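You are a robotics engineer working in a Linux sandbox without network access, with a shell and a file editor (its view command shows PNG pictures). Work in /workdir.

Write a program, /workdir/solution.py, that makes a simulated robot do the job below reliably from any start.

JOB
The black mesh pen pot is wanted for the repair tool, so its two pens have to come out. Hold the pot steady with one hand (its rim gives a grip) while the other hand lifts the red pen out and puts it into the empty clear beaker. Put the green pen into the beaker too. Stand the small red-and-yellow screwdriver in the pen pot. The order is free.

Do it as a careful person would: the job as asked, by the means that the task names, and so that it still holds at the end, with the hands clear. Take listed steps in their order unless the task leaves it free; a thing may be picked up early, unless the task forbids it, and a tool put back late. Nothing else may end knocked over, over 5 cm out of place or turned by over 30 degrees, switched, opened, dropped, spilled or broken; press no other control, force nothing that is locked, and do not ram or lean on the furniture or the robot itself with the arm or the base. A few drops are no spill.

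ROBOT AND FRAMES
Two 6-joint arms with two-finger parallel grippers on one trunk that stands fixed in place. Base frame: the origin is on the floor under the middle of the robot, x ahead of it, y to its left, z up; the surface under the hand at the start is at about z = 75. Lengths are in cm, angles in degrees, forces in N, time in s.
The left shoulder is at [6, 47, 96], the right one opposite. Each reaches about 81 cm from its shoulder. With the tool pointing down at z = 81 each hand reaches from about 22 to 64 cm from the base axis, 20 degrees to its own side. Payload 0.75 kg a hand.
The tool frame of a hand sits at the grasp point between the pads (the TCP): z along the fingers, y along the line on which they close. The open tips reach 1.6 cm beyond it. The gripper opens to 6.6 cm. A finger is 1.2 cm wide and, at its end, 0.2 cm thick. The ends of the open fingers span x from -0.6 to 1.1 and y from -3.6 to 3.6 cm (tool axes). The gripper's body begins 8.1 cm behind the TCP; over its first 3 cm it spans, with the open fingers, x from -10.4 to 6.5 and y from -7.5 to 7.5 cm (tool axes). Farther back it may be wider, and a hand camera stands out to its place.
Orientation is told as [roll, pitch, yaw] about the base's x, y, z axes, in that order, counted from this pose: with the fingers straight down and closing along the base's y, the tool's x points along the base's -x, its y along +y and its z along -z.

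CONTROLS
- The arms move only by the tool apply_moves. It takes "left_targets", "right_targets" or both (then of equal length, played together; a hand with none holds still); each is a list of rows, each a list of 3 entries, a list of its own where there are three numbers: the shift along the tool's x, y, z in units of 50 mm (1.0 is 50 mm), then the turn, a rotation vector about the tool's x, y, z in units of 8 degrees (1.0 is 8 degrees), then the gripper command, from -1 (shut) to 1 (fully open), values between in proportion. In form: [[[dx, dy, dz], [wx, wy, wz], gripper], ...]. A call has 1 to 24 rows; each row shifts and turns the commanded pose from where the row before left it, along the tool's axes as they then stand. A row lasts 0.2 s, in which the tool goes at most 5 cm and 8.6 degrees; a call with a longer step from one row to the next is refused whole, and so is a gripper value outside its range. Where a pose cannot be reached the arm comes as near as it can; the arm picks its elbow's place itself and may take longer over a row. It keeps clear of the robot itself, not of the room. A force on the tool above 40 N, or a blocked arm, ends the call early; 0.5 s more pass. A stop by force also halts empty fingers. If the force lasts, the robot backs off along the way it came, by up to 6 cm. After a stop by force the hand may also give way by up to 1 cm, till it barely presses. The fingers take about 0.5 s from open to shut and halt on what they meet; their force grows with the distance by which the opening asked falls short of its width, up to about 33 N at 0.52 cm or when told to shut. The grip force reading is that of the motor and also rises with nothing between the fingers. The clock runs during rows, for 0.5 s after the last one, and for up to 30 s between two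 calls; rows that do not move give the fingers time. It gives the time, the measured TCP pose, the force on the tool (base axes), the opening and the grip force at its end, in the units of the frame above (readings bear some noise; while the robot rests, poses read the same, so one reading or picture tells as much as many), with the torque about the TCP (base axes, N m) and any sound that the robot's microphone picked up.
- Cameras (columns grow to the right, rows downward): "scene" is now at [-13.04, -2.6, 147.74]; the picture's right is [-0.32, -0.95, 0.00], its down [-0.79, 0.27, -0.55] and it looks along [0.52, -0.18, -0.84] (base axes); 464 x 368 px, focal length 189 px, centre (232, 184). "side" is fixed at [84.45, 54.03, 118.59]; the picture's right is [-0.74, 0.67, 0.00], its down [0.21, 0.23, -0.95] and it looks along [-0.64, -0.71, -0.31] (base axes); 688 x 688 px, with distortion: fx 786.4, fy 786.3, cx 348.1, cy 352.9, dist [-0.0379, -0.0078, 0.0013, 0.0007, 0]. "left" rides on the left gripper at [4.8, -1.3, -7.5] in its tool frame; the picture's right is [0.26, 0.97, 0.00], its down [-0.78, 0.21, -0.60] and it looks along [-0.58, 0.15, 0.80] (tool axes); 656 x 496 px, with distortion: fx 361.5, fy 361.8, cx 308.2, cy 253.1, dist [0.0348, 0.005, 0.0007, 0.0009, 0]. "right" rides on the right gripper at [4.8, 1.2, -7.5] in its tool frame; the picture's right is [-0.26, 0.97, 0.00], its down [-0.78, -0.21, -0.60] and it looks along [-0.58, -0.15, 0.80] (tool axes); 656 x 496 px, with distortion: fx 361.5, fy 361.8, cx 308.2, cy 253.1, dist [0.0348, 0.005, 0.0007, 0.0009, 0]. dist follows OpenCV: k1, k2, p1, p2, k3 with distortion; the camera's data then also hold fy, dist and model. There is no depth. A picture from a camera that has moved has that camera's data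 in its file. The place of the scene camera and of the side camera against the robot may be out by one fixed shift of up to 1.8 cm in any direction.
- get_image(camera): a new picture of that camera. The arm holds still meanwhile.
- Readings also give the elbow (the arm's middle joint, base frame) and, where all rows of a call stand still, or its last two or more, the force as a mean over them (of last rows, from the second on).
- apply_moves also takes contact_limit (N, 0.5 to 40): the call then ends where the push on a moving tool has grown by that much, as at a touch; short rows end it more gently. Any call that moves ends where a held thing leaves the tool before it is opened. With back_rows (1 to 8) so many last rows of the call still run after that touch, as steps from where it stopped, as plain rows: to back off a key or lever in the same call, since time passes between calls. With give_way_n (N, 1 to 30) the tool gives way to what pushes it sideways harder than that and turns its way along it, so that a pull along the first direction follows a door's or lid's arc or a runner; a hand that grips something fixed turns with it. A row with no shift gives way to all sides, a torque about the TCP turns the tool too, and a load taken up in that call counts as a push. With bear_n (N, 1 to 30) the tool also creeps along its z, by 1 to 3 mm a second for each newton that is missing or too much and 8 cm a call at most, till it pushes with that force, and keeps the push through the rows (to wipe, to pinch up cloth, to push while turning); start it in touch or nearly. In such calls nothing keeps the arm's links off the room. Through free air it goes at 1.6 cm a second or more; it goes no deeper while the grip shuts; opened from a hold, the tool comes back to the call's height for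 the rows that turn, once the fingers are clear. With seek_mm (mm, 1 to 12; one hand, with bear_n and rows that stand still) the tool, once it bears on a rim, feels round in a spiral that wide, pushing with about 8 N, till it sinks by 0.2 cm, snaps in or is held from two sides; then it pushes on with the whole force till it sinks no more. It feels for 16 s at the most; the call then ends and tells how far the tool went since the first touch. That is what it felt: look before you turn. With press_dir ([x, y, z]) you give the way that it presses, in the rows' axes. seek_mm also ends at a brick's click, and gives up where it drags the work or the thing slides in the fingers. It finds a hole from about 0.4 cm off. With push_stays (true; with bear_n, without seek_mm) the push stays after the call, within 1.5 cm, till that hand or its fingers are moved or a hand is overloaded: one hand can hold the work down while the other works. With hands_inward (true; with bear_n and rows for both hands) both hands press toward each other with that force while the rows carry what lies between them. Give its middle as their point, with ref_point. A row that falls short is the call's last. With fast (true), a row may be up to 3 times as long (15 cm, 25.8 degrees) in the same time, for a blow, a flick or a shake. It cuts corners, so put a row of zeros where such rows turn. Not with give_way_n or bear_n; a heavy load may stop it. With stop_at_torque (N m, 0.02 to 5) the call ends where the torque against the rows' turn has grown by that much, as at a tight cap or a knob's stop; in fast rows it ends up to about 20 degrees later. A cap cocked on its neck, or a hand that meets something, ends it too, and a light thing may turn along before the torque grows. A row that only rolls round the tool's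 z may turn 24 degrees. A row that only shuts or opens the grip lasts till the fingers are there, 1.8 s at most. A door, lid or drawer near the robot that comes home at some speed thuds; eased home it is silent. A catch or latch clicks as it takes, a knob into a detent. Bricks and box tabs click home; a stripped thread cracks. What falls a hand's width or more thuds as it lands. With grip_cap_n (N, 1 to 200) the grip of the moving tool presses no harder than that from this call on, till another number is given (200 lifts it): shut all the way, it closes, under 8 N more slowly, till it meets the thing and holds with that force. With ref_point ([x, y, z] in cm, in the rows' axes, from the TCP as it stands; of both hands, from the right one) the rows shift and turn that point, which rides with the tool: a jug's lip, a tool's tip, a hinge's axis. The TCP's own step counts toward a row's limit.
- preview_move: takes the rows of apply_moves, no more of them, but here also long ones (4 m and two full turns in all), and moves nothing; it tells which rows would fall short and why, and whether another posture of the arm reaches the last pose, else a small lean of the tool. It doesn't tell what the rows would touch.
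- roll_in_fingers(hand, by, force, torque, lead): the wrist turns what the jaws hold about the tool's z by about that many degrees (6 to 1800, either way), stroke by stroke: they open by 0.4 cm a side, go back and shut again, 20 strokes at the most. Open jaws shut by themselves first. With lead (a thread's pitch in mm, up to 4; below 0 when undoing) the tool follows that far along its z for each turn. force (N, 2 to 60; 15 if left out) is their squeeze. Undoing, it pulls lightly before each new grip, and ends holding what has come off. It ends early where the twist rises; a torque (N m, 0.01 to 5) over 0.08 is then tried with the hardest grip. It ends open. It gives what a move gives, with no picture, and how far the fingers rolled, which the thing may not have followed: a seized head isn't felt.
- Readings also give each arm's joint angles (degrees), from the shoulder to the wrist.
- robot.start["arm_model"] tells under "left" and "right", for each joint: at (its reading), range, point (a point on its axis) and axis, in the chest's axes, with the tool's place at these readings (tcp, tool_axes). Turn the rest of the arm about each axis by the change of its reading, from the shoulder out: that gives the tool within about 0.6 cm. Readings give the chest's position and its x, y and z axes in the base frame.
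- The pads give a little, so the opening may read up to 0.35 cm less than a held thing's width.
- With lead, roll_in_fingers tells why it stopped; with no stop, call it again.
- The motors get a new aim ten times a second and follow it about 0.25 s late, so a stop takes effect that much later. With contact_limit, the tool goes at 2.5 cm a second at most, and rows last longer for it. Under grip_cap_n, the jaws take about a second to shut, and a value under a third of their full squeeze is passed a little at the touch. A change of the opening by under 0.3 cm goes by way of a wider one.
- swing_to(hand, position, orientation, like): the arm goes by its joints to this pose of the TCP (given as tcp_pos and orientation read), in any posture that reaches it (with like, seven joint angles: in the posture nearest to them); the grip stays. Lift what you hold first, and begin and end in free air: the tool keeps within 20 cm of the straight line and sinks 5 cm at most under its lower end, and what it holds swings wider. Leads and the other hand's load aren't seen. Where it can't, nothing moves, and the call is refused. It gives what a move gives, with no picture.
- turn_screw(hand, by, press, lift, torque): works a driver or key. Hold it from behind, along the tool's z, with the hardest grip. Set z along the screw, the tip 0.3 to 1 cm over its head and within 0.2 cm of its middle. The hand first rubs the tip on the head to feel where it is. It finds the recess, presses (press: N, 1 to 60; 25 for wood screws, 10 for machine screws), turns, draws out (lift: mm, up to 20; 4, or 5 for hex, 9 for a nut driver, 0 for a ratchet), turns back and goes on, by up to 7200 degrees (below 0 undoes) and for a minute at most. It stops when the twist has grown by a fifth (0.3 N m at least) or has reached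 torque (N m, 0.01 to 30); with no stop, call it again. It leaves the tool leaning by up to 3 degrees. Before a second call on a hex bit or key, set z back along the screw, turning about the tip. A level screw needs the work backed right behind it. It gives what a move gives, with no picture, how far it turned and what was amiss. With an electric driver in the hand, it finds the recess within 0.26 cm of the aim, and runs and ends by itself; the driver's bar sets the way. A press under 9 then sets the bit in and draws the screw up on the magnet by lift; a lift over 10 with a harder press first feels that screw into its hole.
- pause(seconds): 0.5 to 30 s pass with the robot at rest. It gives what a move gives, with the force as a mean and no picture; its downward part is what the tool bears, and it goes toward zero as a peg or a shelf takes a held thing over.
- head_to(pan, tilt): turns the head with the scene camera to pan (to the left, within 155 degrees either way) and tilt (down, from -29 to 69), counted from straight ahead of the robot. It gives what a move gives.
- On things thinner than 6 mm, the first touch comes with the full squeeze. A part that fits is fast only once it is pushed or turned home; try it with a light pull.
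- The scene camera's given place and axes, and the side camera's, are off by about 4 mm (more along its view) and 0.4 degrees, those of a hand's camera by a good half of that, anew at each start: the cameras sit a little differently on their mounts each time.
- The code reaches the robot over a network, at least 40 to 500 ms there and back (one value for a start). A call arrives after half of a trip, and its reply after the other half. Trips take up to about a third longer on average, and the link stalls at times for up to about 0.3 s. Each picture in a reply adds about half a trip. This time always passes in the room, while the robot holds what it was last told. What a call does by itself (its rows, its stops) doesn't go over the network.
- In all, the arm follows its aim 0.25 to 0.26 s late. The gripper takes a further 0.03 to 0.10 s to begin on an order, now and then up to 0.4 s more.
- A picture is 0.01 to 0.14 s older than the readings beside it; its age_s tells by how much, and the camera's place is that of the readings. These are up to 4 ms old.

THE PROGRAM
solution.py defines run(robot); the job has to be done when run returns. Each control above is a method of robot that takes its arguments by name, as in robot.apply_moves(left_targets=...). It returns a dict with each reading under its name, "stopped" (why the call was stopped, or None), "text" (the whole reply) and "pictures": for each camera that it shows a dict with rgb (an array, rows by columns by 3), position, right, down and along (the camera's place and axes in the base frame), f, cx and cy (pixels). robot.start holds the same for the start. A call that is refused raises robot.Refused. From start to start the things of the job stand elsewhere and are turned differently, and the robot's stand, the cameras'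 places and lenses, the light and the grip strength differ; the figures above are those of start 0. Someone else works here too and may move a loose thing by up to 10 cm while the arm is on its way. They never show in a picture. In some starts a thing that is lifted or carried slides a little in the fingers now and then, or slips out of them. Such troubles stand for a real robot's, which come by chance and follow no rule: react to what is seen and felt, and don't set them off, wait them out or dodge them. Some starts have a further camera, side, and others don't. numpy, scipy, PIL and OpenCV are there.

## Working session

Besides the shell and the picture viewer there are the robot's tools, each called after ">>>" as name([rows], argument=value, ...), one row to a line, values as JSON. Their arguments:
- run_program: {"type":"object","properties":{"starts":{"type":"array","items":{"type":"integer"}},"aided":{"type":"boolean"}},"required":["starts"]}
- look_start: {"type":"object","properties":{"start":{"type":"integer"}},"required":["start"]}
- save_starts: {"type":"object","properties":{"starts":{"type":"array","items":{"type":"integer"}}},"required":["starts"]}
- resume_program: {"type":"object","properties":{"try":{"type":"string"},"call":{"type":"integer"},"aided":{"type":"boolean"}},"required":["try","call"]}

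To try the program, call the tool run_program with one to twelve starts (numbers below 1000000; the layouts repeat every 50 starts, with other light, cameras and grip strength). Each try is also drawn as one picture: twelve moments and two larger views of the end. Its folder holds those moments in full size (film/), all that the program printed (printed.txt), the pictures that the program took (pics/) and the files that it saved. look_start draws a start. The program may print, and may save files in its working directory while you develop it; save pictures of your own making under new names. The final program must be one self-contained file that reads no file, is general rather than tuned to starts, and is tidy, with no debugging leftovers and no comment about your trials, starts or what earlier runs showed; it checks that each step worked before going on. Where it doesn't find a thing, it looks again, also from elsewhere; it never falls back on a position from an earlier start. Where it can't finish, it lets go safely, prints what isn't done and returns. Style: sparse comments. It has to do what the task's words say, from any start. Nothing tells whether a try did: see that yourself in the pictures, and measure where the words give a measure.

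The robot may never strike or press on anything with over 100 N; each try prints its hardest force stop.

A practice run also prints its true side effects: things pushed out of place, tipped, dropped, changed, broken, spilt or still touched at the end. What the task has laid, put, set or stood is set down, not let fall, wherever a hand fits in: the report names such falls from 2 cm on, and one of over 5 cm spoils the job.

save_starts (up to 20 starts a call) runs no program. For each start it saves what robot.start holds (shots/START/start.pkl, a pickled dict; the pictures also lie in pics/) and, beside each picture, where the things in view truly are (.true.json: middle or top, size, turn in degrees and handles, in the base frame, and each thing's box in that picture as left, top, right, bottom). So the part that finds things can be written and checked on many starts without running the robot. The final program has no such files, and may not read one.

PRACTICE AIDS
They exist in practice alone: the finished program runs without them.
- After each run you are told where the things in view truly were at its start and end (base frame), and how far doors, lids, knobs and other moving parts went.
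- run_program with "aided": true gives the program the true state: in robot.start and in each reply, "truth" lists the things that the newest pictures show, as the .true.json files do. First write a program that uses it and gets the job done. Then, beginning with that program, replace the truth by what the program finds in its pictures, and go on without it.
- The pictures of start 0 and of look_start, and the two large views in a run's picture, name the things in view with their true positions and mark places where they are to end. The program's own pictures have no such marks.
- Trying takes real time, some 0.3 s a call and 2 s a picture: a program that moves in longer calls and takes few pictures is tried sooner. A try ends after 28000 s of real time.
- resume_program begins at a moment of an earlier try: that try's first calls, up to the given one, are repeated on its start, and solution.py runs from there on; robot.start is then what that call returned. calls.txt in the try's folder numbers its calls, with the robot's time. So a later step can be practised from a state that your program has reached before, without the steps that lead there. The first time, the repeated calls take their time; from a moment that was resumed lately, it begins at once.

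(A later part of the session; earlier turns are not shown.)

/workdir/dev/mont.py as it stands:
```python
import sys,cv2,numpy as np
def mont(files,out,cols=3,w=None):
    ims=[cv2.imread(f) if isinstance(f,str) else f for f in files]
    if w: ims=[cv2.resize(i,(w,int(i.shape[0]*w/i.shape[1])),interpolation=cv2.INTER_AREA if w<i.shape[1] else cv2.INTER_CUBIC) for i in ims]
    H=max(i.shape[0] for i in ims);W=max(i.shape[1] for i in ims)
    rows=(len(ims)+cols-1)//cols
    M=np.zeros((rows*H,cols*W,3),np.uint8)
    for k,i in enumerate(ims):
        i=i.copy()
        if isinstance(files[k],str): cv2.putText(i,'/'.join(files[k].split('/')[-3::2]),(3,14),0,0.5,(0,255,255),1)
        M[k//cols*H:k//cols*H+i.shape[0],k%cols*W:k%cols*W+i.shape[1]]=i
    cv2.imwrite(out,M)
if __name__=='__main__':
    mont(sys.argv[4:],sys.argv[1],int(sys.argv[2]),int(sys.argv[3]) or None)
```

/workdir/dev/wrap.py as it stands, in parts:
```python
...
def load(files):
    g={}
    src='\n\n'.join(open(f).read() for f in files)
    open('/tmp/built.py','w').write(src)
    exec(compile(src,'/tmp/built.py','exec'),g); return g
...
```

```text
truly, at the end (base frame, cm): pen pot middle [27.8, -10.2, 79.9], turned -128.0 degrees; pen middle [32.9, 6.1, 81.5], turned -150.0 degrees; beaker top [33.7, 6.5, 75.4], turned 91.0 degrees; pen middle [33.3, 4.8, 81.9], turned -71.0 degrees; red screwdriver middle [27.2, -9.8, 80.2], turned 139.0 degrees; pen pot top [27.8, -10.2, 75.4], turned -128.0 degrees; cordless soldering iron middle [42.8, 41.7, 76.2], turned -90.0 degrees; soldering tray middle [46.5, 41.0, 75.7], turned -90.0 degrees; green circuit board middle [49.2, 36.0, 75.6], turned -90.0 degrees; tweezer leg middle [42.8, -21.1, 75.5], turned to -0.0 degrees (shut 0.0, open 4.0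); pair of tweezers middle [43.2, -19.9, 75.5], turned -134.0 degrees; swivel cap middle [25.1, -8.1, 85.5], turned to -0.3 degrees (shut 0.0, open 360.0); inner frame middle [49.3, -19.3, 75.7], turned -123.0 degrees; red circuit board middle [41.5, -57.0, 75.3], turned -90.0 degrees; test key middle [58.7, -47.4, 76.8], slid to -0.0 (shut 0.0, open 0.2); blue circuit board middle [58.5, 39.0, 75.3], turned -90.0 degrees
truly, parts that move: thumb stick turns from 0 (shut) to 20 (open) degrees: -0 at the start, -0 to -0 on the way, -0 at the end; thumb stick turns from 0 (shut) to 20 (open) degrees: -0 at the start, -0 to -0 on the way, -0 at the end; ribbon cable turns from 0 (shut) to 50 (open) degrees: 0.1 at the start, 0.1 to 0.1 on the way, 0.1 at the end; ribbon loop turns from 0 (shut) to 50 (open) degrees: -0 at the start, -0 to -0 on the way, -0 at the end; flex tail turns from 0 (shut) to 50 (open) degrees: -0 at the start, -0 to -0 on the way, -0 at the end; flex contact pad turns from 0 (shut) to 50 (open) degrees: 1.5 at the start, 1.5 to 1.5 on the way, 1.5 at the end; tweezer leg turns from 0 (shut) to 4 (open) degrees: -0 at the start, -0 to -0 on the way, -0 at the end; test key slides from 0 (shut) to 2 (open) mm: -0 at the start, -0 to -0 on the way, -0 at the end
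Done: both pens are in the beaker and the screwdriver stands in the pen pot.

start 486: the program ran to its end; ended at 443 s after 186 calls; force stops 0; side effects: none; picture: runs/091_start486/film.png
truly, at the start (base frame, cm): pen pot middle [24.2, -16.3, 79.9], turned -163.0 degrees; pen middle [23.2, -15.7, 81.4], turned -163.0 degrees; beaker top [23.4, 8.6, 75.4], turned -2.0 degrees; pen middle [23.8, -17.4, 81.4], turned -166.0 degrees; red screwdriver middle [53.1, -12.2, 75.7], turned -151.0 degrees; pen pot top [24.2, -16.3, 75.4], turned -163.0 degrees; thumb stick middle [42.6, -2.0, 78.2], turned to -0.0 degrees (shut 0.0, open 20.0); lab beaker middle [23.2, 8.6, 79.7], turned -2.0 degrees; thumb stick middle [48.7, 1.1, 78.3], turned to -0.0 degrees (shut 0.0, open 20.0); ribbon cable middle [45.4, -4.3, 77.7], turned to 0.1 degrees (shut 0.0, open 50.0); ribbon loop middle [47.1, -5.3, 78.1], turned to -0.0 degrees (shut 0.0, open 50.0); opened gamepad middle [46.6, -1.6, 76.6], turned -90.0 degrees; worn battery pack middle [41.8, -4.4, 75.3], turned -34.0 degrees; flex tail middle [52.3, -2.4, 78.4], turned to -0.0 degrees (shut 0.0, open 50.0); flex contact pad middle [49.6, -7.6, 78.3], turned to 1.5 degrees (shut 0.0, open 50.0); key board middle [50.6, -4.1, 77.2], turned -90.0 degrees
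truly, at the end (base frame, cm): pen pot middle [24.0, -16.4, 79.9], turned -166.0 degrees; pen middle [22.3, 9.0, 81.4], turned -173.0 degrees; beaker top [23.5, 8.6, 75.4], turned -2.0 degrees; pen middle [21.6, 7.6, 82.2], turned 156.0 degrees; red screwdriver middle [23.3, -16.4, 80.3], turned -173.0 degrees; pen pot top [24.0, -16.4, 75.4], turned -166.0 degrees; swivel cap middle [20.7, -16.7, 85.6], turned to -0.3 degrees (shut 0.0, open 360.0); cordless soldering iron middle [42.8, 41.7, 76.2], turned -90.0 degrees; soldering tray middle [46.5, 41.0, 75.7], turned -90.0 degrees; green circuit board middle [49.2, 36.0, 75.6], turned -90.0 degrees; tweezer leg middle [42.8, -21.1, 75.5], turned to -0.0 degrees (shut 0.0, open 4.0); pair of tweezers middle [43.2, -19.9, 75.5], turned -134.0 degrees; inner frame middle [49.3, -19.3, 75.7], turned -123.0 degrees; test key middle [58.7, -47.4, 76.8], slid to -0.0 (shut 0.0, open 0.2); red circuit board middle [41.5, -57.0, 75.3], turned -90.0 degrees; blue circuit board middle [58.5, 39.0, 75.3], turned -90.0 degrees
truly, parts that move: thumb stick turns from 0 (shut) to 20 (open) degrees: -0 at the start, -0 to -0 on the way, -0 at the end; thumb stick turns from 0 (shut) to 20 (open) degrees: -0 at the start, -0 to -0 on the way, -0 at the end; ribbon cable turns from 0 (shut) to 50 (open) degrees: 0.1 at the start, 0.1 to 0.1 on the way, 0.1 at the end; ribbon loop turns from 0 (shut) to 50 (open) degrees: -0 at the start, -0 to -0 on the way, -0 at the end; flex tail turns from 0 (shut) to 50 (open) degrees: -0 at the start, -0 to -0 on the way, -0 at the end; flex contact pad turns from 0 (shut) to 50 (open) degrees: 1.5 at the start, 1.5 to 1.5 on the way, 1.5 at the end; tweezer leg turns from 0 (shut) to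 4 (open) degrees: -0 at the start, -0 to -0 on the way, -0 at the end; test key slides from 0 (shut) to 2 (open) mm: -0 at the start, -0 to -0 on the way, -0 at the end
Setback: the pot's rim is not in sight.
Setback: something is in the way of the left hand.
Done: both pens are in the beaker and the screwdriver stands in the pen pot.

start 487: the program ran to its end; ended at 459 s after 216 calls; force stops 0; side effects: none; picture: runs/091_start487/film.png
truly, at the start (base frame, cm): pen pot middle [28.8, -2.8, 79.9], turned -102.0 degrees; pen middle [27.8, -3.4, 81.4], turned -101.0 degrees; beaker top [30.2, 12.6, 75.4], turned 176.0 degrees; pen middle [29.6, -3.7, 81.4], turned -105.0 degrees; red screwdriver middle [53.1, -12.2, 75.7], turned -151.0 degrees; pen pot top [28.8, -2.8, 75.4], turned -102.0 degrees; lab beaker middle [30.4, 12.6, 79.7], turned 176.0 degrees; thumb stick middle [42.6, -2.0, 78.2], turned to -0.0 degrees (shut 0.0, open 20.0); ribbon cable middle [45.4, -4.3, 77.7], turned to 0.1 degrees (shut 0.0, open 50.0); ribbon loop middle [47.1, -5.3, 78.1], turned to -0.0 degrees (shut 0.0, open 50.0); worn battery pack middle [41.8, -4.4, 75.3], turned -34.0 degrees; flex contact pad middle [49.6, -7.6, 78.3], turned to 1.5 degrees (shut 0.0, open 50.0); pair of tweezers middle [43.2, -19.9, 75.5], turned -134.0 degrees; tweezer leg middle [42.8, -21.1, 75.5], turned to -0.0 degrees (shut 0.0, open 4.0); swivel cap middle [47.9, -15.1, 75.8], turned to -0.0 degrees (shut 0.0, open 360.0); thumb stick middle [48.7, 1.1, 78.3], turned to -0.0 degrees (shut 0.0, open 20.0)
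truly, at the end (base frame, cm): pen pot middle [29.0, -2.7, 79.9], turned -97.0 degrees; pen middle [29.3, 12.3, 81.5], turned -151.0 degrees; beaker top [30.2, 12.6, 75.4], turned 176.0 degrees; pen middle [29.7, 11.1, 81.9], turned -161.0 degrees; red screwdriver middle [28.3, -2.4, 79.9], turned 13.0 degrees; pen pot top [29.0, -2.7, 75.4], turned -97.0 degrees; iron's power key middle [42.8, 41.6, 77.2], slid to -0.0 (shut 0.0, open 0.2); cordless soldering iron middle [42.8, 41.7, 76.2], turned -90.0 degrees; soldering tray middle [46.5, 41.0, 75.7], turned -90.0 degrees; green circuit board middle [49.2, 36.0, 75.6], turned -90.0 degrees; tweezer leg middle [42.8, -21.1, 75.5], turned to -0.0 degrees (shut 0.0, open 4.0); pair of tweezers middle [43.2, -19.9, 75.5], turned -134.0 degrees; lab beaker middle [30.4, 12.6, 79.7], turned 176.0 degrees; inner frame middle [49.3, -19.3, 75.7], turned -123.0 degrees; test key middle [58.7, -47.4, 76.8], slid to -0.0 (shut 0.0, open 0.2); red circuit board middle [41.5, -57.0, 75.3], turned -90.0 degrees
truly, parts that move: thumb stick turns from 0 (shut) to 20 (open) degrees: -0 at the start, -0 to -0 on the way, -0 at the end; ribbon cable turns from 0 (shut) to 50 (open) degrees: 0.1 at the start, 0.1 to 0.1 on the way, 0.1 at the end; ribbon loop turns from 0 (shut) to 50 (open) degrees: -0 at the start, -0 to -0 on the way, -0 at the end; flex contact pad turns from 0 (shut) to 50 (open) degrees: 1.5 at the start, 1.5 to 1.5 on the way, 1.5 at the end; tweezer leg turns from 0 (shut) to 4 (open) degrees: -0 at the start, -0 to -0 on the way, -0 at the end; swivel cap turns from 0 (shut) to 360 (open) degrees: -0 at the start, -0 to 3.7 on the way, 2.8 at the end; thumb stick turns from 0 (shut) to 20 (open) degrees: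 -0 at the start, -0 to -0 on the way, -0 at the end; flex tail turns from 0 (shut) to 50 (open) degrees: -0 at the start, -0 to -0 on the way, -0 at the end
Setback: the right arm stopped: stopped in row 14 (right hand): the held thing left the tool; the commanded pose is now the measured one.
Setback: the screwdriver is not in the fingers.
Setback: the target has moved.
Done: both pens are in the beaker and the screwdriver stands in the pen pot.

start 488: the program ran to its end; ended at 363 s after 161 calls; force stops 0; side effects: none; picture: runs/091_start488/film.png
truly, at the start (base frame, cm): pen pot middle [25.1, 5.9, 79.9], turned -92.0 degrees; pen middle [24.2, 5.2, 81.4], turned -91.0 degrees; beaker top [31.0, 29.7, 75.4], turned 17.0 degrees; pen middle [26.1, 5.2, 81.4], turned -95.0 degrees; red screwdriver middle [58.1, -7.2, 75.7], turned -151.0 degrees; pen pot top [25.1, 5.9, 75.4], turned -92.0 degrees; lab beaker middle [30.8, 29.6, 79.7], turned 17.0 degrees; thumb stick middle [47.6, 3.0, 78.2], turned to -0.0 degrees (shut 0.0, open 20.0); ribbon cable middle [50.4, 0.7, 77.7], turned to 0.1 degrees (shut 0.0, open 50.0); worn battery pack middle [46.8, 0.6, 75.3], turned -34.0 degrees; ribbon loop middle [52.1, -0.3, 78.1], turned to -0.0 degrees (shut 0.0, open 50.0); pair of tweezers middle [48.2, -14.9, 75.5], turned -134.0 degrees; flex contact pad middle [54.6, -2.7, 78.3], turned to 1.5 degrees (shut 0.0, open 50.0); tweezer leg middle [47.8, -16.1, 75.5], turned to -0.0 degrees (shut 0.0, open 4.0); opened gamepad middle [51.6, 3.3, 76.6], turned -90.0 degrees; thumb stick middle [53.7, 6.1, 78.3], turned to -0.0 degrees (shut 0.0, open 20.0)
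truly, at the end (base frame, cm): pen pot middle [25.5, 6.3, 79.9], turned -89.0 degrees; pen middle [29.7, 28.0, 82.0], turned 177.0 degrees; beaker top [31.0, 29.7, 75.4], turned 17.0 degrees; pen middle [30.1, 29.5, 81.4], turned -160.0 degrees; red screwdriver middle [25.4, 7.1, 80.3], turned 88.0 degrees; pen pot top [25.5, 6.3, 75.4], turned -89.0 degrees; lab beaker middle [30.8, 29.6, 79.7], turned 17.0 degrees; swivel cap middle [25.5, 9.7, 85.6], turned to 1.3 degrees (shut 0.0, open 360.0); cordless soldering iron middle [47.8, 46.7, 76.2], turned -90.0 degrees; green circuit board middle [54.2, 41.0, 75.6], turned -90.0 degrees; soldering tray middle [51.5, 46.0, 75.7], turned -90.0 degrees; red circuit board middle [46.5, -52.0, 75.3], turned -90.0 degrees; tweezer leg middle [47.8, -16.1, 75.5], turned to -0.0 degrees (shut 0.0, open 4.0); pair of tweezers middle [48.2, -14.9, 75.5], turned -134.0 degrees; test key middle [63.7, -42.4, 76.8], slid to -0.0 (shut 0.0, open 0.2)
truly, parts that move: thumb stick turns from 0 (shut) to 20 (open) degrees: -0 at the start, -0 to -0 on the way, -0 at the end; ribbon cable turns from 0 (shut) to 50 (open) degrees: 0.1 at the start, 0.1 to 0.1 on the way, 0.1 at the end; ribbon loop turns from 0 (shut) to 50 (open) degrees: -0 at the start, -0 to -0 on the way, -0 at the end; flex contact pad turns from 0 (shut) to 50 (open) degrees: 1.5 at the start, 1.5 to 1.5 on the way, 1.5 at the end; tweezer leg turns from 0 (shut) to 4 (open) degrees: -0 at the start, -0 to -0 on the way, -0 at the end; thumb stick turns from 0 (shut) to 20 (open) degrees: -0 at the start, -0 to -0 on the way, -0 at the end; flex tail turns from 0 (shut) to 50 (open) degrees: -0 at the start, -0 to -0 on the way, -0 at the end; test key slides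 from 0 (shut) to 2 (open) mm: -0 at the start, -0 to -0 on the way, -0 at the end
Done: both pens are in the beaker and the screwdriver stands in the pen pot.

start 489: the program ran to its end; ended at 360 s after 165 calls; force stops 0; side effects: none; picture: runs/091_start489/film.png
truly, at the start (base frame, cm): pen pot middle [31.0, -18.4, 79.9], turned -11.0 degrees; pen middle [31.6, -19.4, 81.4], turned -10.0 degrees; pen middle [31.9, -17.6, 81.4], turned -14.0 degrees; red screwdriver middle [53.1, -12.2, 75.7], turned -151.0 degrees; pen pot top [31.0, -18.4, 75.4], turned -11.0 degrees; thumb stick middle [42.6, -2.0, 78.2], turned to -0.0 degrees (shut 0.0, open 20.0); ribbon cable middle [45.4, -4.3, 77.7], turned to 0.1 degrees (shut 0.0, open 50.0); worn battery pack middle [41.8, -4.4, 75.3], turned -34.0 degrees; ribbon loop middle [47.1, -5.3, 78.1], turned to -0.0 degrees (shut 0.0, open 50.0); thumb stick middle [48.7, 1.1, 78.3], turned to -0.0 degrees (shut 0.0, open 20.0); opened gamepad middle [46.6, -1.7, 76.6], turned -90.0 degrees; lab beaker middle [26.2, 21.0, 79.7], turned -94.0 degrees; flex contact pad middle [49.6, -7.7, 78.3], turned to 1.5 degrees (shut 0.0, open 50.0); flex tail middle [52.3, -2.4, 78.4], turned to -0.0 degrees (shut 0.0, open 50.0); key board middle [50.6, -4.1, 77.2], turned -90.0 degrees; flex cable middle [52.7, -4.9, 78.1], turned to -0.0 degrees (shut 0.0, open 50.0)
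truly, at the end (base frame, cm): pen pot middle [31.2, -18.6, 79.9], turned -16.0 degrees; pen middle [26.9, 19.3, 81.9], turned -88.0 degrees; pen middle [24.9, 19.5, 82.1], turned -91.0 degrees; red screwdriver middle [31.2, -18.7, 80.1], turned 156.0 degrees; pen pot top [31.2, -18.6, 75.4], turned -16.0 degrees; swivel cap middle [28.5, -17.5, 85.2], turned to -0.5 degrees (shut 0.0, open 360.0); cordless soldering iron middle [42.8, 41.7, 76.2], turned -90.0 degrees; lab beaker middle [26.2, 21.0, 79.7], turned -94.0 degrees; soldering tray middle [46.5, 41.0, 75.7], turned -90.0 degrees; green circuit board middle [49.2, 36.0, 75.6], turned -90.0 degrees; tweezer leg middle [42.8, -21.1, 75.5], turned to -0.0 degrees (shut 0.0, open 4.0); pair of tweezers middle [43.2, -19.9, 75.5], turned -134.0 degrees; inner frame middle [49.3, -19.3, 75.7], turned -123.0 degrees; test key middle [58.7, -47.4, 76.8], slid to -0.0 (shut 0.0, open 0.2); blue circuit board middle [58.5, 39.0, 75.3], turned -90.0 degrees; red circuit board middle [41.5, -57.0, 75.3], turned -90.0 degrees
truly, parts that move: thumb stick turns from 0 (shut) to 20 (open) degrees: -0 at the start, -0 to -0 on the way, -0 at the end; ribbon cable turns from 0 (shut) to 50 (open) degrees: 0.1 at the start, 0.1 to 0.1 on the way, 0.1 at the end; ribbon loop turns from 0 (shut) to 50 (open) degrees: -0 at the start, -0 to -0 on the way, -0 at the end; thumb stick turns from 0 (shut) to 20 (open) degrees: -0 at the start, -0 to -0 on the way, -0 at the end; flex contact pad turns from 0 (shut) to 50 (open) degrees: 1.5 at the start, 1.5 to 1.5 on the way, 1.5 at the end; flex tail turns from 0 (shut) to 50 (open) degrees: -0 at the start, -0 to -0 on the way, -0 at the end; flex cable turns from 0 (shut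) to 50 (open) degrees: -0 at the start, -0 to -0 on the way, -0 at the end; tweezer leg turns from 0 (shut) to 4 (open) degrees: -0 at the start, -0 to -0 on the way, -0 at the end
Done: both pens are in the beaker and the screwdriver stands in the pen pot.

start 490: the program ran to its end; ended at 514 s after 208 calls; force stops 0; side effects: none; picture: runs/091_start490/film.png
truly, at the start (base frame, cm): pen pot middle [24.2, -3.1, 79.9], turned -145.0 degrees; pen middle [23.1, -2.8, 81.4], turned -144.0 degrees; beaker top [28.5, 13.2, 75.4], turned 27.0 degrees; pen middle [24.2, -4.3, 81.4], turned -148.0 degrees; red screwdriver middle [58.1, -7.2, 75.7], turned -151.0 degrees; pen pot top [24.2, -3.1, 75.4], turned -145.0 degrees; lab beaker middle [28.3, 13.1, 79.7], turned 27.0 degrees; thumb stick middle [47.6, 3.0, 78.2], turned to -0.0 degrees (shut 0.0, open 20.0); pair of tweezers middle [48.2, -14.9, 75.5], turned -134.0 degrees; tweezer leg middle [47.8, -16.1, 75.5], turned to -0.0 degrees (shut 0.0, open 4.0); thumb stick middle [53.7, 6.1, 78.3], turned to -0.0 degrees (shut 0.0, open 20.0); ribbon cable middle [50.4, 0.7, 77.7], turned to 0.1 degrees (shut 0.0, open 50.0); worn battery pack middle [46.8, 0.6, 75.3], turned -34.0 degrees; opened gamepad middle [51.6, 3.3, 76.6], turned -90.0 degrees; swivel cap middle [52.9, -10.1, 75.8], turned to -0.0 degrees (shut 0.0, open 360.0); ribbon loop middle [52.1, -0.3, 78.1], turned to -0.0 degrees (shut 0.0, open 50.0)
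truly, at the end (base frame, cm): pen pot middle [24.5, -2.9, 79.9], turned -138.0 degrees; pen middle [28.4, 11.8, 81.9], turned -75.0 degrees; beaker top [28.5, 13.2, 75.4], turned 27.0 degrees; pen middle [23.0, 16.9, 75.4], turned 77.0 degrees; red screwdriver middle [23.8, -2.9, 79.9], turned 30.0 degrees; pen pot top [24.5, -2.9, 75.4], turned -138.0 degrees; cordless soldering iron middle [47.8, 46.7, 76.2], turned -90.0 degrees; green circuit board middle [54.2, 41.0, 75.6], turned -90.0 degrees; soldering tray middle [51.5, 46.0, 75.7], turned -90.0 degrees; red circuit board middle [46.5, -52.0, 75.3], turned -90.0 degrees; lab beaker middle [28.3, 13.1, 79.7], turned 27.0 degrees; tweezer leg middle [47.8, -16.1, 75.5], turned to -0.0 degrees (shut 0.0, open 4.0); pair of tweezers middle [48.2, -14.9, 75.5], turned -134.0 degrees; test key middle [63.7, -42.4, 76.8], slid to -0.0 (shut 0.0, open 0.2); swivel cap middle [26.7, -1.3, 84.8], turned to -2.1 degrees (shut 0.0, open 360.0); inner frame middle [54.3, -14.3, 75.7], turned -123.0 degrees
truly, parts that move: thumb stick turns from 0 (shut) to 20 (open) degrees: -0 at the start, -0 to -0 on the way, -0 at the end; tweezer leg turns from 0 (shut) to 4 (open) degrees: -0 at the start, -0 to -0 on the way, -0 at the end; thumb stick turns from 0 (shut) to 20 (open) degrees: -0 at the start, -0 to -0 on the way, -0 at the end; ribbon cable turns from 0 (shut) to 50 (open) degrees: 0.1 at the start, 0.1 to 0.1 on the way, 0.1 at the end; swivel cap turns from 0 (shut) to 360 (open) degrees: -0 at the start, -2.2 to -0 on the way, -2.1 at the end; ribbon loop turns from 0 (shut) to 50 (open) degrees: -0 at the start, -0 to -0 on the way, -0 at the end; flex tail turns from 0 (shut) to 50 (open) degrees: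 -0 at the start, -0 to -0 on the way, -0 at the end; flex contact pad turns from 0 (shut) to 50 (open) degrees: 1.5 at the start, 1.5 to 1.5 on the way, 1.5 at the end
Setback: the fingers missed the red pen.
Setback: no free pose to take the green pen.
Setback: no free pose to take the green pen.
Setback: no free pose to take the green pen.
Setback: no free pose to take the green pen.
Setback: no free pose to take the green pen.
Setback: no free pose to take the green pen.
Setback: no free pose to take the green pen.
Setback: no free pose to take the green pen.
Setback: no free pose to take the green pen.
Setback: no free pose to take the green pen.
Not done: the green pen is not in the beaker.

start 491: the program ran to its end; ended at 324 s after 148 calls; force stops 0; side effects: none; picture: runs/091_start491/film.png
truly, at the start (base frame, cm): pen pot middle [27.9, -8.0, 79.9], turned -31.0 degrees; pen middle [28.1, -9.1, 81.4], turned -31.0 degrees; beaker top [27.0, 10.3, 75.4], turned -13.0 degrees; pen middle [29.0, -7.5, 81.4], turned -34.0 degrees; red screwdriver middle [53.1, -17.2, 75.7], turned -151.0 degrees; pen pot top [27.9, -8.0, 75.4], turned -31.0 degrees; lab beaker middle [26.8, 10.3, 79.7], turned -13.0 degrees; thumb stick middle [42.6, -7.0, 78.2], turned to -0.0 degrees (shut 0.0, open 20.0); thumb stick middle [48.7, -3.9, 78.3], turned to -0.0 degrees (shut 0.0, open 20.0); ribbon cable middle [45.4, -9.3, 77.7], turned to 0.1 degrees (shut 0.0, open 50.0); opened gamepad middle [46.6, -6.7, 76.6], turned -90.0 degrees; worn battery pack middle [41.8, -9.4, 75.3], turned -34.0 degrees; ribbon loop middle [47.1, -10.3, 78.1], turned to -0.0 degrees (shut 0.0, open 50.0); pair of tweezers middle [43.2, -24.9, 75.5],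 turned -134.0 degrees; flex tail middle [52.3, -7.4, 78.4], turned to -0.0 degrees (shut 0.0, open 50.0); tweezer leg middle [42.8, -26.1, 75.5], turned to -0.0 degrees (shut 0.0, open 4.0)
truly, at the end (base frame, cm): pen pot middle [28.0, -7.9, 79.9], turned -32.0 degrees; pen middle [26.5, 8.7, 82.0], turned -121.0 degrees; beaker top [27.0, 10.3, 75.4], turned -13.0 degrees; pen middle [27.7, 9.4, 81.7], turned -102.0 degrees; red screwdriver middle [28.0, -8.6, 79.9], turned 110.0 degrees; pen pot top [28.0, -7.9, 75.4], turned -32.0 degrees; iron's power key middle [42.8, 36.6, 77.2], slid to -0.0 (shut 0.0, open 0.2); cordless soldering iron middle [42.8, 36.7, 76.2], turned -90.0 degrees; soldering tray middle [46.5, 36.0, 75.7], turned -90.0 degrees; tweezer leg middle [42.8, -26.1, 75.5], turned to -0.0 degrees (shut 0.0, open 4.0); pair of tweezers middle [43.2, -24.9, 75.5], turned -134.0 degrees; green circuit board middle [49.2, 31.0, 75.6], turned -90.0 degrees; inner frame middle [49.3, -24.3, 75.7], turned -123.0 degrees; solder reel middle [57.9, 42.2, 76.2], turned -130.0 degrees; swivel cap middle [26.9, -5.4, 84.8], turned to 2.2 degrees (shut 0.0, open 360.0); blue circuit board middle [58.5, 34.0, 75.3], turned -90.0 degrees
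truly, parts that move: thumb stick turns from 0 (shut) to 20 (open) degrees: -0 at the start, -0 to -0 on the way, -0 at the end; thumb stick turns from 0 (shut) to 20 (open) degrees: -0 at the start, -0 to -0 on the way, -0 at the end; ribbon cable turns from 0 (shut) to 50 (open) degrees: 0.1 at the start, 0.1 to 0.1 on the way, 0.1 at the end; ribbon loop turns from 0 (shut) to 50 (open) degrees: -0 at the start, -0 to -0 on the way, -0 at the end; flex tail turns from 0 (shut) to 50 (open) degrees: -0 at the start, -0 to -0 on the way, -0 at the end; tweezer leg turns from 0 (shut) to 4 (open) degrees: -0 at the start, -0 to -0 on the way, -0 at the end; swivel cap turns from 0 (shut) to 360 (open) degrees: -0 at the start, -0 to 2.2 on the way, 2.2 at the end; flex contact pad turns from 0 (shut) to 50 (open) degrees: 1.5 at the start, 1.5 to 1.5 on the way, 1.5 at the end
Done: both pens are in the beaker and the screwdriver stands in the pen pot.

start 492: the program ran to its end; ended at 341 s after 169 calls; force stops 0; side effects: none; picture: runs/091_start492/film.png
truly, at the start (base frame, cm): pen pot middle [27.1, -4.9, 79.9], turned -164.0 degrees; pen middle [26.1, -4.3, 81.4], turned -163.0 degrees; beaker top [34.7, 19.2, 75.4], turned -25.0 degrees; pen middle [26.7, -6.0, 81.4], turned -167.0 degrees; red screwdriver middle [58.1, -17.2, 75.7], turned -151.0 degrees; pen pot top [27.1, -4.9, 75.4], turned -164.0 degrees; lab beaker middle [34.5, 19.3, 79.7], turned -25.0 degrees; thumb stick middle [47.6, -7.0, 78.2], turned to -0.0 degrees (shut 0.0, open 20.0); thumb stick middle [53.7, -3.9, 78.3], turned to -0.0 degrees (shut 0.0, open 20.0); opened gamepad middle [51.6, -6.7, 76.6], turned -90.0 degrees; ribbon cable middle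 [50.4, -9.3, 77.7], turned to 0.1 degrees (shut 0.0, open 50.0); worn battery pack middle [46.8, -9.4, 75.3], turned -34.0 degrees; ribbon loop middle [52.1, -10.3, 78.1], turned to -0.0 degrees (shut 0.0, open 50.0); flex tail middle [57.3, -7.4, 78.4], turned to -0.0 degrees (shut 0.0, open 50.0); key board middle [55.6, -9.1, 77.2], turned -90.0 degrees; flex contact pad middle [54.6, -12.7, 78.3], turned to 1.5 degrees (shut 0.0, open 50.0)
truly, at the end (base frame, cm): pen pot middle [26.7, -4.5, 79.9], turned -169.0 degrees; pen middle [35.7, 17.9, 82.1], turned -62.0 degrees; beaker top [34.7, 19.2, 75.4], turned -25.0 degrees; pen middle [35.6, 20.1, 81.6], turned 9.0 degrees; red screwdriver middle [26.2, -3.8, 80.3], turned 135.0 degrees; pen pot top [26.7, -4.5, 75.4], turned -169.0 degrees; iron's power key middle [47.8, 36.6, 77.2], slid to -0.0 (shut 0.0, open 0.2); lab beaker middle [34.5, 19.3, 79.7], turned -25.0 degrees; cordless soldering iron middle [47.8, 36.7, 76.2], turned -90.0 degrees; pair of tweezers middle [48.2, -24.9, 75.5], turned -134.0 degrees; tweezer leg middle [47.8, -26.1, 75.5], turned to -0.0 degrees (shut 0.0, open 4.0); soldering tray middle [51.5, 36.0, 75.7], turned -90.0 degrees; green circuit board middle [54.2, 31.0, 75.6], turned -90.0 degrees; inner frame middle [54.3, -24.3, 75.7], turned -123.0 degrees; kitchen scale tare button middle [47.4, 56.5, 76.9], slid to -0.0 (shut 0.0, open 0.2); flex contact pad middle [54.6, -12.7, 78.3], turned to 1.5 degrees (shut 0.0, open 50.0)
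truly, parts that move: thumb stick turns from 0 (shut) to 20 (open) degrees: -0 at the start, -0 to -0 on the way, -0 at the end; thumb stick turns from 0 (shut) to 20 (open) degrees: -0 at the start, -0 to -0 on the way, -0 at the end; ribbon cable turns from 0 (shut) to 50 (open) degrees: 0.1 at the start, 0.1 to 0.1 on the way, 0.1 at the end; ribbon loop turns from 0 (shut) to 50 (open) degrees: -0 at the start, -0 to -0 on the way, -0 at the end; flex tail turns from 0 (shut) to 50 (open) degrees: -0 at the start, -0 to -0 on the way, -0 at the end; flex contact pad turns from 0 (shut) to 50 (open) degrees: 1.5 at the start, 1.5 to 1.5 on the way, 1.5 at the end; tweezer leg turns from 0 (shut) to 4 (open) degrees: -0 at the start, -0 to -0 on the way, -0 at the end; swivel cap turns from 0 (shut) to 360 (open) degrees: -0 at the start, -0 to 0.8 on the way, 0.8 at the end
Setback: the green pen has turned in the fingers.
Done: both pens are in the beaker and the screwdriver stands in the pen pot.

start 493: the program ran to its end; ended at 382 s after 180 calls; force stops 0; side effects: none; picture: runs/091_start493/film.png
truly, at the start (base frame, cm): pen pot middle [23.9, -9.8, 79.9], turned 146.0 degrees; pen middle [23.8, -8.7, 81.4], turned 147.0 degrees; beaker top [33.9, 19.5, 75.4], turned -7.0 degrees; pen middle [22.8, -10.2, 81.4], turned 143.0 degrees; red screwdriver middle [53.1, -12.2, 75.7], turned -151.0 degrees; pen pot top [23.9, -9.8, 75.4], turned 146.0 degrees; lab beaker middle [33.7, 19.5, 79.7], turned -7.0 degrees; thumb stick middle [42.6, -2.0, 78.2], turned to -0.0 degrees (shut 0.0, open 20.0); pair of tweezers middle [43.2, -19.9, 75.5], turned -134.0 degrees; tweezer leg middle [42.8, -21.1, 75.5], turned to -0.0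 degrees (shut 0.0, open 4.0); thumb stick middle [48.7, 1.1, 78.3], turned to -0.0 degrees (shut 0.0, open 20.0); inner frame middle [49.3, -19.3, 75.7], turned -123.0 degrees; ribbon cable middle [45.4, -4.3, 77.7], turned to 0.1 degrees (shut 0.0, open 50.0); opened gamepad middle [46.6, -1.7, 76.6], turned -90.0 degrees; swivel cap middle [47.9, -15.1, 75.8], turned to -0.0 degrees (shut 0.0, open 360.0); ribbon loop middle [47.1, -5.3, 78.1], turned to -0.0 degrees (shut 0.0, open 50.0)
truly, at the end (base frame, cm): pen pot middle [23.6, -9.7, 79.9], turned 147.0 degrees; pen middle [33.4, 18.0, 82.0], turned -85.0 degrees; beaker top [33.9, 19.5, 75.4], turned -7.0 degrees; pen middle [34.1, 22.0, 82.4], turned 91.0 degrees; red screwdriver middle [24.1, -9.9, 79.8], turned 151.0 degrees; pen pot top [23.6, -9.7, 75.4], turned 147.0 degrees; lab beaker middle [33.7, 19.5, 79.7], turned -7.0 degrees; cordless soldering iron middle [42.8, 41.7, 76.2], turned -90.0 degrees; soldering tray middle [46.5, 41.0, 75.7], turned -90.0 degrees; green circuit board middle [49.2, 36.0, 75.6], turned -90.0 degrees; tweezer leg middle [42.8, -21.1, 75.5], turned to -0.0 degrees (shut 0.0, open 4.0); pair of tweezers middle [43.2, -19.9, 75.5], turned -134.0 degrees; inner frame middle [49.3, -19.3, 75.7], turned -123.0 degrees; swivel cap middle [21.2, -8.4, 84.7], turned to 1.8 degrees (shut 0.0, open 360.0); red circuit board middle [41.5, -57.0, 75.3], turned -90.0 degrees; test key middle [58.7, -47.4, 76.8], slid to -0.0 (shut 0.0, open 0.2)
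truly, parts that move: thumb stick turns from 0 (shut) to 20 (open) degrees: -0 at the start, -0 to -0 on the way, -0 at the end; tweezer leg turns from 0 (shut) to 4 (open) degrees: -0 at the start, -0 to -0 on the way, -0 at the end; thumb stick turns from 0 (shut) to 20 (open) degrees: -0 at the start, -0 to -0 on the way, -0 at the end; ribbon cable turns from 0 (shut) to 50 (open) degrees: 0.1 at the start, 0.1 to 0.1 on the way, 0.1 at the end; swivel cap turns from 0 (shut) to 360 (open) degrees: -0 at the start, -0 to 1.8 on the way, 1.8 at the end; ribbon loop turns from 0 (shut) to 50 (open) degrees: -0 at the start, -0 to -0 on the way, -0 at the end; flex tail turns from 0 (shut) to 50 (open) degrees: -0 at the start, -0 to -0 on the way, -0 at the end; flex contact pad turns from 0 (shut) to 50 (open) degrees: 1.5 at the start, 1.5 to 1.5 on the way, 1.5 at the end
Setback: something is in the way of the left hand.
Setback: the pen pot is not under the hand.
Done: both pens are in the beaker and the screwdriver stands in the pen pot.
```

```bash
cd /workdir && python - <<'E'
import glob,json
for f in sorted(glob.glob('runs/091_start490/pics/*.json'))[18:62]:
    p=json.load(open(f))['position']; print(f.split('/')[-1][:-5],[round(x) for x in p],end='; ')
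E
```

```text
066_left [13, 4, 96]; 069_left [13, -1, 96]; 072_left [14, -1, 94]; 080_right [31, 0, 94]; 083_left [13, -2, 104]; 084_left [13, -2, 104]; 086_left [17, 9, 105]; 088_left [21, 10, 105]; 091_left [21, 10, 106]; 095_left [20, 12, 97]; 107_left [20, 17, 98]; 109_left [25, 4, 109]; 113_left [19, 1, 99]; 115_left [20, 1, 99]; 117_left [20, 1, 99]; 120_left [20, 1, 97]; 129_left [19, 0, 106]; 132_left [36, 18, 110]; 134_left [38, 21, 104]; 136_left [38, 21, 104]; 140_left [37, 21, 96]; 155_left [21, 19, 100]; 157_left [17, 13, 97]; 160_left [22, 2, 94]; 163_right [27, -2, 102]; 165_right [23, -11, 102]; 168_right [34, -14, 97]; 171_left [28, 23, 99]; 173_left [39, 15, 99]; 176_left [37, 26, 94]; 179_left [18, 7, 96]; 181_left [10, 5, 103]; 183_left [17, 8, 94]; 187_right [42, -21, 105]; 189_right [47, -12, 95]; 193_right [55, -11, 90]; 195_right [55, -12, 90]; 197_right [55, -12, 90]; 199_right [56, -11, 87]; 201_right [56, -11, 87]; 205_right [56, -11, 86]; 214_right [56, -12, 93]; 217_right [32, -15, 105]; 219_right [19, -8, 107]; 
```

```bash
cd /workdir && P=runs/091_start490/pics; python dev/mont.py /tmp/m.png 3 520 $P/120_left.png $P/129_left.png $P/132_left.png $P/136_left.png $P/140_left.png $P/155_left.png; grep -n "get_image" runs/091_start490/calls.txt | sed -n 34,41p
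```

```text
112:112 280.2 s get_image
116:116 286.4 s get_image
129:129 314.5 s get_image
131:131 318.7 s get_image
133:133 322.9 s get_image
136:136 332.7 s get_image
138:138 336.6 s get_image
140:140 340.9 s get_image
```

View /tmp/m.png

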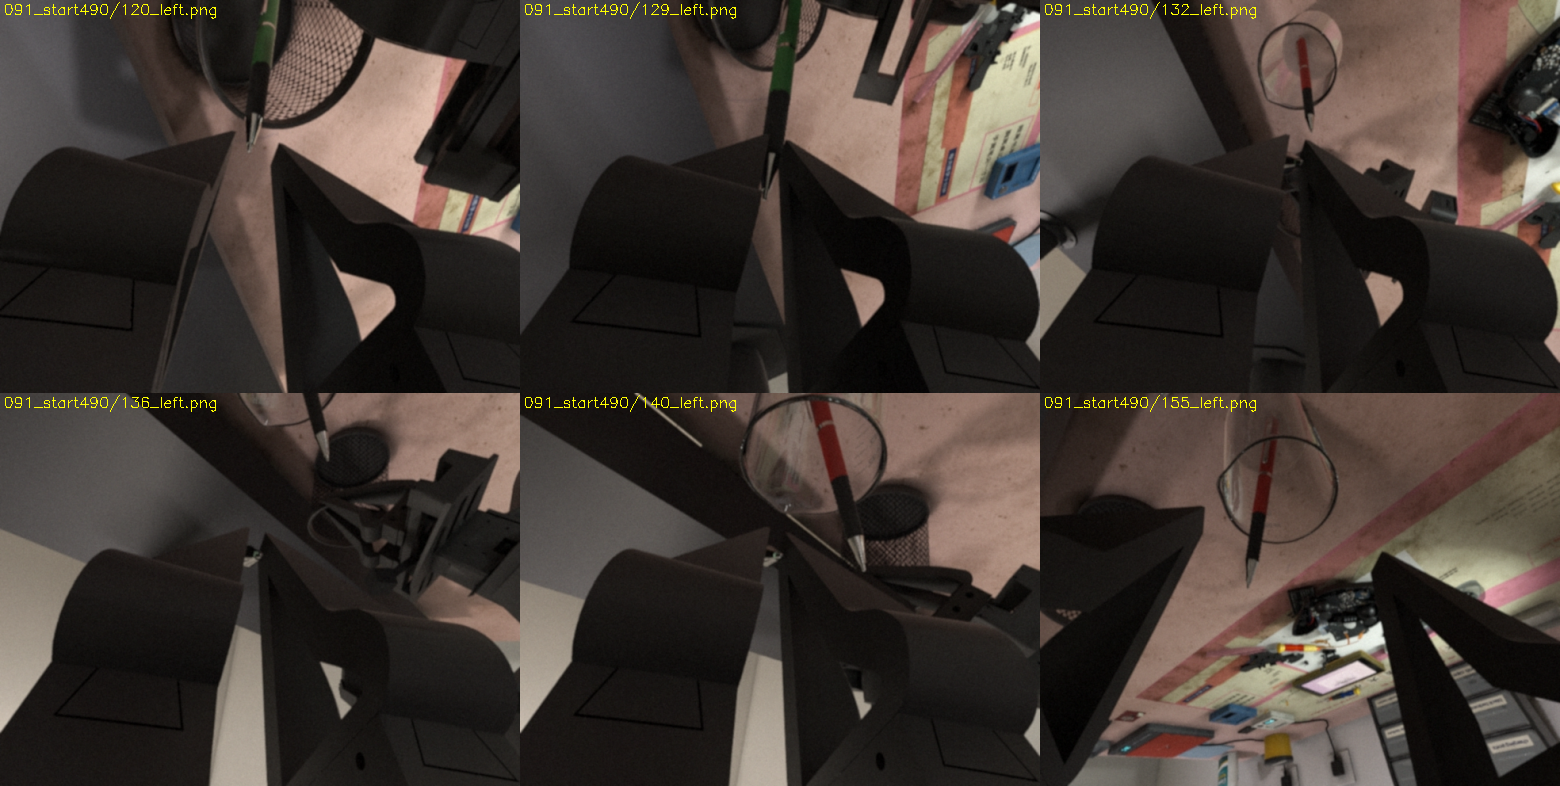

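>>> save_starts(starts=[490])

```text
shots/490: start.pkl, pics/000_scene.true.json, pics/000_right.true.json, pics/000_left.true.json, pics/000_side.true.json
```

```bash
cd /workdir && cat dev/rp.py | head -40; cat dev/trelay.py | head -50; sed -n 100,118p runs/091_start490/calls.txt; ls runs/091_start490/film; cat src/h_look.py
```

```text
from data import *
g=wrap.load(sorted(glob.glob('/workdir/src/*.py'))); globals().update(g)
def rviews(run,only=None):
    run=run if '/' in run else '/workdir/runs/'+run
    st,log=pickle.load(open(run+'/log.pkl','rb')); V=pickle.load(open(run+'/views.pkl','rb')); rb=types.SimpleNamespace(start=st)
    pics=[o for n,k,o in log if n=='get_image']; files=[f for f in sorted(glob.glob(run+'/pics/*.png')) if '/000_' not in f]
    for rec,o,f in zip(V,pics,files):
        if only and not only(rec): continue
        A={h:Arm(rb,h) for h in('left','right')}
        for h in A:
            vars(A[h]).update(rec['arms'][h]); l=A[h].load
            if l: A[h].load=mk(l[0]); A[h].load.foot,A[h].load.axis=l[1:]
        h=rec['arm']; pic=dict(o['pictures'][h]); pic['rgb']=cv2.imread(f)[...,::-1].copy()
        v=View(pic,A[h],A['left' if h=='right' else 'right']); v.rec=rec; v.arm=A[h]; v.n=rec['n']; v.truth=o.get('truth'); v.run=run.split('/')[-1]
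        yield v
def mk(n): return {'red pen':lambda:pen('red pen',RED),'green pen':lambda:pen('green pen',GREEN),'screwdriver':screwdriver,'pen pot':pen_pot,'beaker':beaker}[n]()
def vessel_of(v):
    f=[f for f in v.rec['fits'] if f[0] in('pen pot','beaker')][-1]; ve=mk(f[0]); ve.foot=f[1][:3]; return ve,f[1][3:]
names=lambda rec:[f[0] for f in rec['fits']]
exec(open('tplan.py').read().split('def take(')[0])
rng=np.random.default_rng(int(sys.argv[1])); rows=[]
for s in range(int(sys.argv[1]),40,2):
    B=bench(s); A=(B.left,B.right)
    for a in A:
        w=-20*np.sign(a.shoulder[1]); setq(a,np.array([w,-8,88,0,92,w])*DEG)
    for k in range(2):
        r,o=B.pens; az=rng.uniform(0,6.3); o.foot=B.beaker.foot-2.5*heading(az)+.4*UP; o.axis=unit(5.2*heading(az)+9*UP); o.place=B.beaker; r.place='table'
        while 1:
            c=B.pot.foot+rng.choice([0,rng.uniform(0,1)])*(B.beaker.foot-B.pot.foot)+rng.normal(0,9,3)*[1,1,0]+.5*UP
            r.axis=heading(rng.uniform(0,6.3)); r.foot=c-r.length/2*r.axis; P=r.at(np.linspace(0,r.length,30))
            if P[:,0].min()>17.5 and P[:,0].max()<44 and all(norm((P-v.foot)[:,:2],axis=1).min()>v.radius+.45 for v in B.vessels): break
        log=[]; ok=False
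        for it in range(4):
            pl,a=min(((B.transfers(a,r,B.beaker,True),a) for a in A),key=lambda x:x[0].least()); log.append('%s%.0f'%(a.name[0],pl.least()))
            if pl.least()<=20:
                p=pl.first(''); e=[B.placings(a,r.carried(p.pivot+d*np.sign(p.pivot),p.s-ds),B.beaker).least() for d,ds in((0,0),(3*DEG,.25))]
                log.append('s%.1f pv%.0f place %.0f %.0f'%(p.s,p.pivot/DEG,*e)); ok=e[1]<99; break
            pl=min((B.pulls(a,r) for a in A),key=lambda x:x.least())
            if pl.least()==np.inf: log.append('no pull'); break
            p=pl.first(''); r.foot=r.foot+p.exit*[1,1,0]; log.append('pull %s'%p.exit[:2].round())
        rows.append(ok)
        if not ok or it: print(s,'OK ' if ok else 'BAD',c[:2].round(),'az%.0f'%np.degrees(np.arctan2(r.axis[1],r.axis[0])),'beaker',B.beaker.foot[:2].round(),*log,flush=True)
print(sum(rows),len(rows))
100 256.4 s apply_moves
101 258.1 s apply_moves
102 259.8 s apply_moves
103 261.4 s apply_moves
104 263.6 s apply_moves
105 267.2 s apply_moves
106 267.4 s get_image
107 273.5 s apply_moves
108 273.6 s get_image
109 277.8 s apply_moves
110 278.0 s get_image
111 280.0 s apply_moves
112 280.2 s get_image
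113 282.0 s apply_moves
114 284.9 s apply_moves
115 286.2 s apply_moves
116 286.4 s get_image
117 288.1 s apply_moves
118 289.8 s apply_moves
00_0s.png
01_19s.png
02_56s.png
03_86s.png
04_126s.png
05_169s.png
06_201s.png
07_242s.png
08_288s.png
09_360s.png
10_456s.png
11_514s.png
# ---------------------------------------------------------------- looking

ON_TABLE = "table"
TILT_COV = np.eye(3) * (2.3 * DEG) ** 2
# Where the hand cameras are aimed in a search of the bench.
NEAR_SPOTS = [(29, y) for y in (10, -10, 28, -28)] + [(42, y) for y in (15, -15, 35, -35)]
FAR_SPOTS = [(55, -12), (55, 12), (50, -30), (65, -10)]


class Lookout(Bench):
    """Finds the things and keeps track of them."""

    def go(self, arm, q, opening=FULL_GAP, may_displace=True):
        opening = None if arm.load else opening
        try:
            corners = self.route(arm, q, max(arm.gap, opening or 0))
        except NoRoom:
            if not may_displace or self.holder:
                raise
            self.rest(arm.other, may_displace=False)
            corners = self.route(arm, q, max(arm.gap, opening or 0))
        arm.follow(corners, opening)

    def rest(self, arm, may_displace=True):
        waist = -20 * np.sign(arm.shoulder[1])
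        q = np.array([waist, -8, 88, 0, 92, waist]) * DEG
        if norm(q - arm.q) > 5 * DEG:
            self.go(arm, q, arm.opening, may_displace)

    def nearest(self, arms, point):
        """The one of the free arms that is to look at a point; the other makes way."""
        arm = min(arms, key=lambda arm: norm(arm.shoulder - point))
        if len(arms) > 1:
            self.rest(arm.other)
        return arm

    def snap(self, arm):
        picture = self.robot.get_image(camera=arm.name)["pictures"][arm.name]
        return View(picture, arm, arm.other)

    def look_at(self, arm, point, distance, leans, **wishes):
        self.go(arm, self.view_pose(arm, point, distance, leans, **wishes))
        return self.snap(arm)

    def tune(self, arm):
        """Calibrate a hand's camera, over other ground where the fingers do not stand out."""
        picture = self.robot.start["pictures"][arm.name]
        for y in (28, 16, 38, 8):
            if calibrate(arm, picture) > 0.62:
                return
            ground = [29, y * np.sign(arm.shoulder[1]), TABLE]
            picture = self.look_at(arm, ground, 38, (0, 30)).picture
        calibrate(arm, picture)

    def spot_vessel(self, view, arm, vessel, around=None):
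        """Fit a vessel where it was seen last, or anywhere in the picture around a point."""
        guesses = None
        if around is None:
            prior = np.r_[vessel.foot[:2], (TABLE + vessel.foot[2]) / 2, 0.7 * arm.tilt]
            cov = vessel.cov + np.diag([0.5, 0.5, 0.35]) ** 2
        else:
            prior, cov = np.r_[around[:2], TABLE, 0, 0, 0], np.diag([30, 30, 0.45]) ** 2
            grid = np.mgrid[-24:25:3.5, -24:25:3.5].reshape(2, -1).T
            guesses = prior + np.pad(grid, [(0, 0), (0, 4)])
            shown = sample(view.free, view.pixels(guesses[:, :3] + vessel.height * UP)) > 0
            for known in self.vessels:
                if known is not vessel and known.foot is not None:
                    shown &= norm(guesses[:, :3] - known.foot, axis=1) > 6
            guesses = guesses[shown & (guesses[:, 0] > STAND_FRONT)]
            if not len(guesses):
                return False
        x, cov = vessel.fit(view, prior, block_diag(cov, TILT_COV), guesses)
        if vessel.quality < (0.5 if around is None else 0.6):
            return False
        for rod in self.contents(vessel):
            rod.foot = rod.foot + x[:3] - vessel.foot
        vessel.foot, vessel.cov, arm.tilt = x[:3], cov[:3, :3], x[3:]
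        return True

    @staticmethod
    def spot_lying(view, rod, around, within, least=0.53):
        x, quality = rod.fit_lying(view, lambda s: norm(s[:, :2] - around[:2], axis=1) < within)
        rod.place = None
        if quality > least:
            rod.put(x, ON_TABLE)
            rod.note_free_turn(view)
        return quality if rod.place else 0

    def follow_rod(self, view, arm, rod):
        """Renew the pose of a rod that ought to be about where it was."""
        if rod.place is ON_TABLE:
            ends = rod.at([0, rod.length])
            quality = self.spot_lying(view, rod, rod.at(7), 6, least=0.2)
            if quality < 0.53 and norm(rod.at([0, rod.length]) - ends, axis=1).max() > 2.5:
                rod.put(ends.ravel(), None)
            return rod.place is ON_TABLE
        if not self.spot_vessel(view, arm, rod.place) and rod.place.missing(view, arm.tilt, 45):
            return False
        track(view, self.contents(rod.place), arm.tilt, 0.25)
        return track(view, [rod], arm.tilt, 0.08) > 0.35

    def inspect(self, arm, vessel, lean=60, **wishes):
        """A close picture of a vessel that also renews its place."""
        for _ in range(4):
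            mouth = vessel.foot + (vessel.height - (0 if arm.load else 2)) * UP
            view = self.look_at(arm, mouth, 23 if arm.load else 19, (0, lean), **wishes)
            if self.spot_vessel(view, arm, vessel):
                return view
            if not self.spot_vessel(view, arm, vessel, mouth):
                wishes = {"shunned": [*wishes.get("shunned", []), view.eye - mouth]}
        for rod in self.contents(vessel):
            rod.place = None
        vessel.foot = None
        raise Trouble(f"the {vessel.name} is not where it was")

    def scan(self, arms, spots, level):
        """Yields pictures of spots on the table, each from the nearer free arm."""
        for spot in spots:
            point = np.r_[spot[:2], level]
            arm = self.nearest(arms, point)
            try:
                yield self.look_at(arm, point, 34, (0, 40)), arm, point
            except NoRoom:
                continue

    def find_vessel(self, arms, vessel):
        for view, arm, point in self.scan(arms, NEAR_SPOTS, TABLE + vessel.height):
            if self.spot_vessel(view, arm, vessel, point):
                view = self.look_at(arm, vessel.foot + vessel.height * UP, 22, (0, 50))
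                if self.spot_vessel(view, arm, vessel):
                    return
                vessel.foot = None
        raise NoRoom(f"the {vessel.name} was not found")

    def look_into(self, arm, vessel, rods, least=0.42):
        """Renew the places of those rods that stand in the vessel."""
        shunned, best = [rod.axis for rod in self.contents(vessel)], dict.fromkeys(rods, 0)
        seen = {rod: [rod.axis] for rod in self.contents(vessel) if rod not in self.unconfirmed}
        for lean in (10, 25, 45) if vessel is self.pot else (30, 40, 55):
            view = self.inspect(arm, vessel, lean, shunned=shunned)
            for rod in rods:
                sure = [other for other in rods if other is not rod and best[other] > 0.55]
                x, quality = rod.fit_standing(view, vessel, arm.tilt, sure)
                if rod in seen and quality > 0.25:
                    # A faint fit that leans as before, or a clear one that does not, barely counts.
                    as_before = angle_between(seen[rod], x[3:] - x[:3]).min() < 20 * DEG
                    if as_before != (quality > least):
                        quality = least + 0.1 * quality
                    seen[rod].append(x[3:] - x[:3])
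                if quality > max(best[rod], least):
                    rod.put(x, vessel)
                    best[rod] = quality
            if all(quality > least + 0.13 for quality in best.values()):
                return
            shunned.append(view.eye - vessel.foot - 6 * UP)
        for rod in rods:
            rod.place = vessel if best[rod] else None

    def find_rod(self, arms, rod):
        lost = self.lost_pens() if rod in self.pens else [rod]
        if rod in self.pens or rod.foot is not None:
            for vessel in self.vessels:
                lost = [other for other in lost if other.place is None]
                self.look_into(self.nearest(arms, vessel.foot), vessel, lost)
                if rod.place:
                    return
        spots = FAR_SPOTS + NEAR_SPOTS
        if rod.foot is not None:
            spots = [rod.foot] + sorted(spots, key=lambda spot: norm(spot - rod.foot[:2]))
        for view, arm, point in self.scan(arms, spots, TABLE):
            if self.spot_lying(view, rod, point, 25, least=0.38):
                if self.spot_lying(self.look_at(arm, rod.at(7), 22, (0, 50)), rod, rod.at(7), 8):
                    return
        raise Trouble(f"the {rod.name} was not found")
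```

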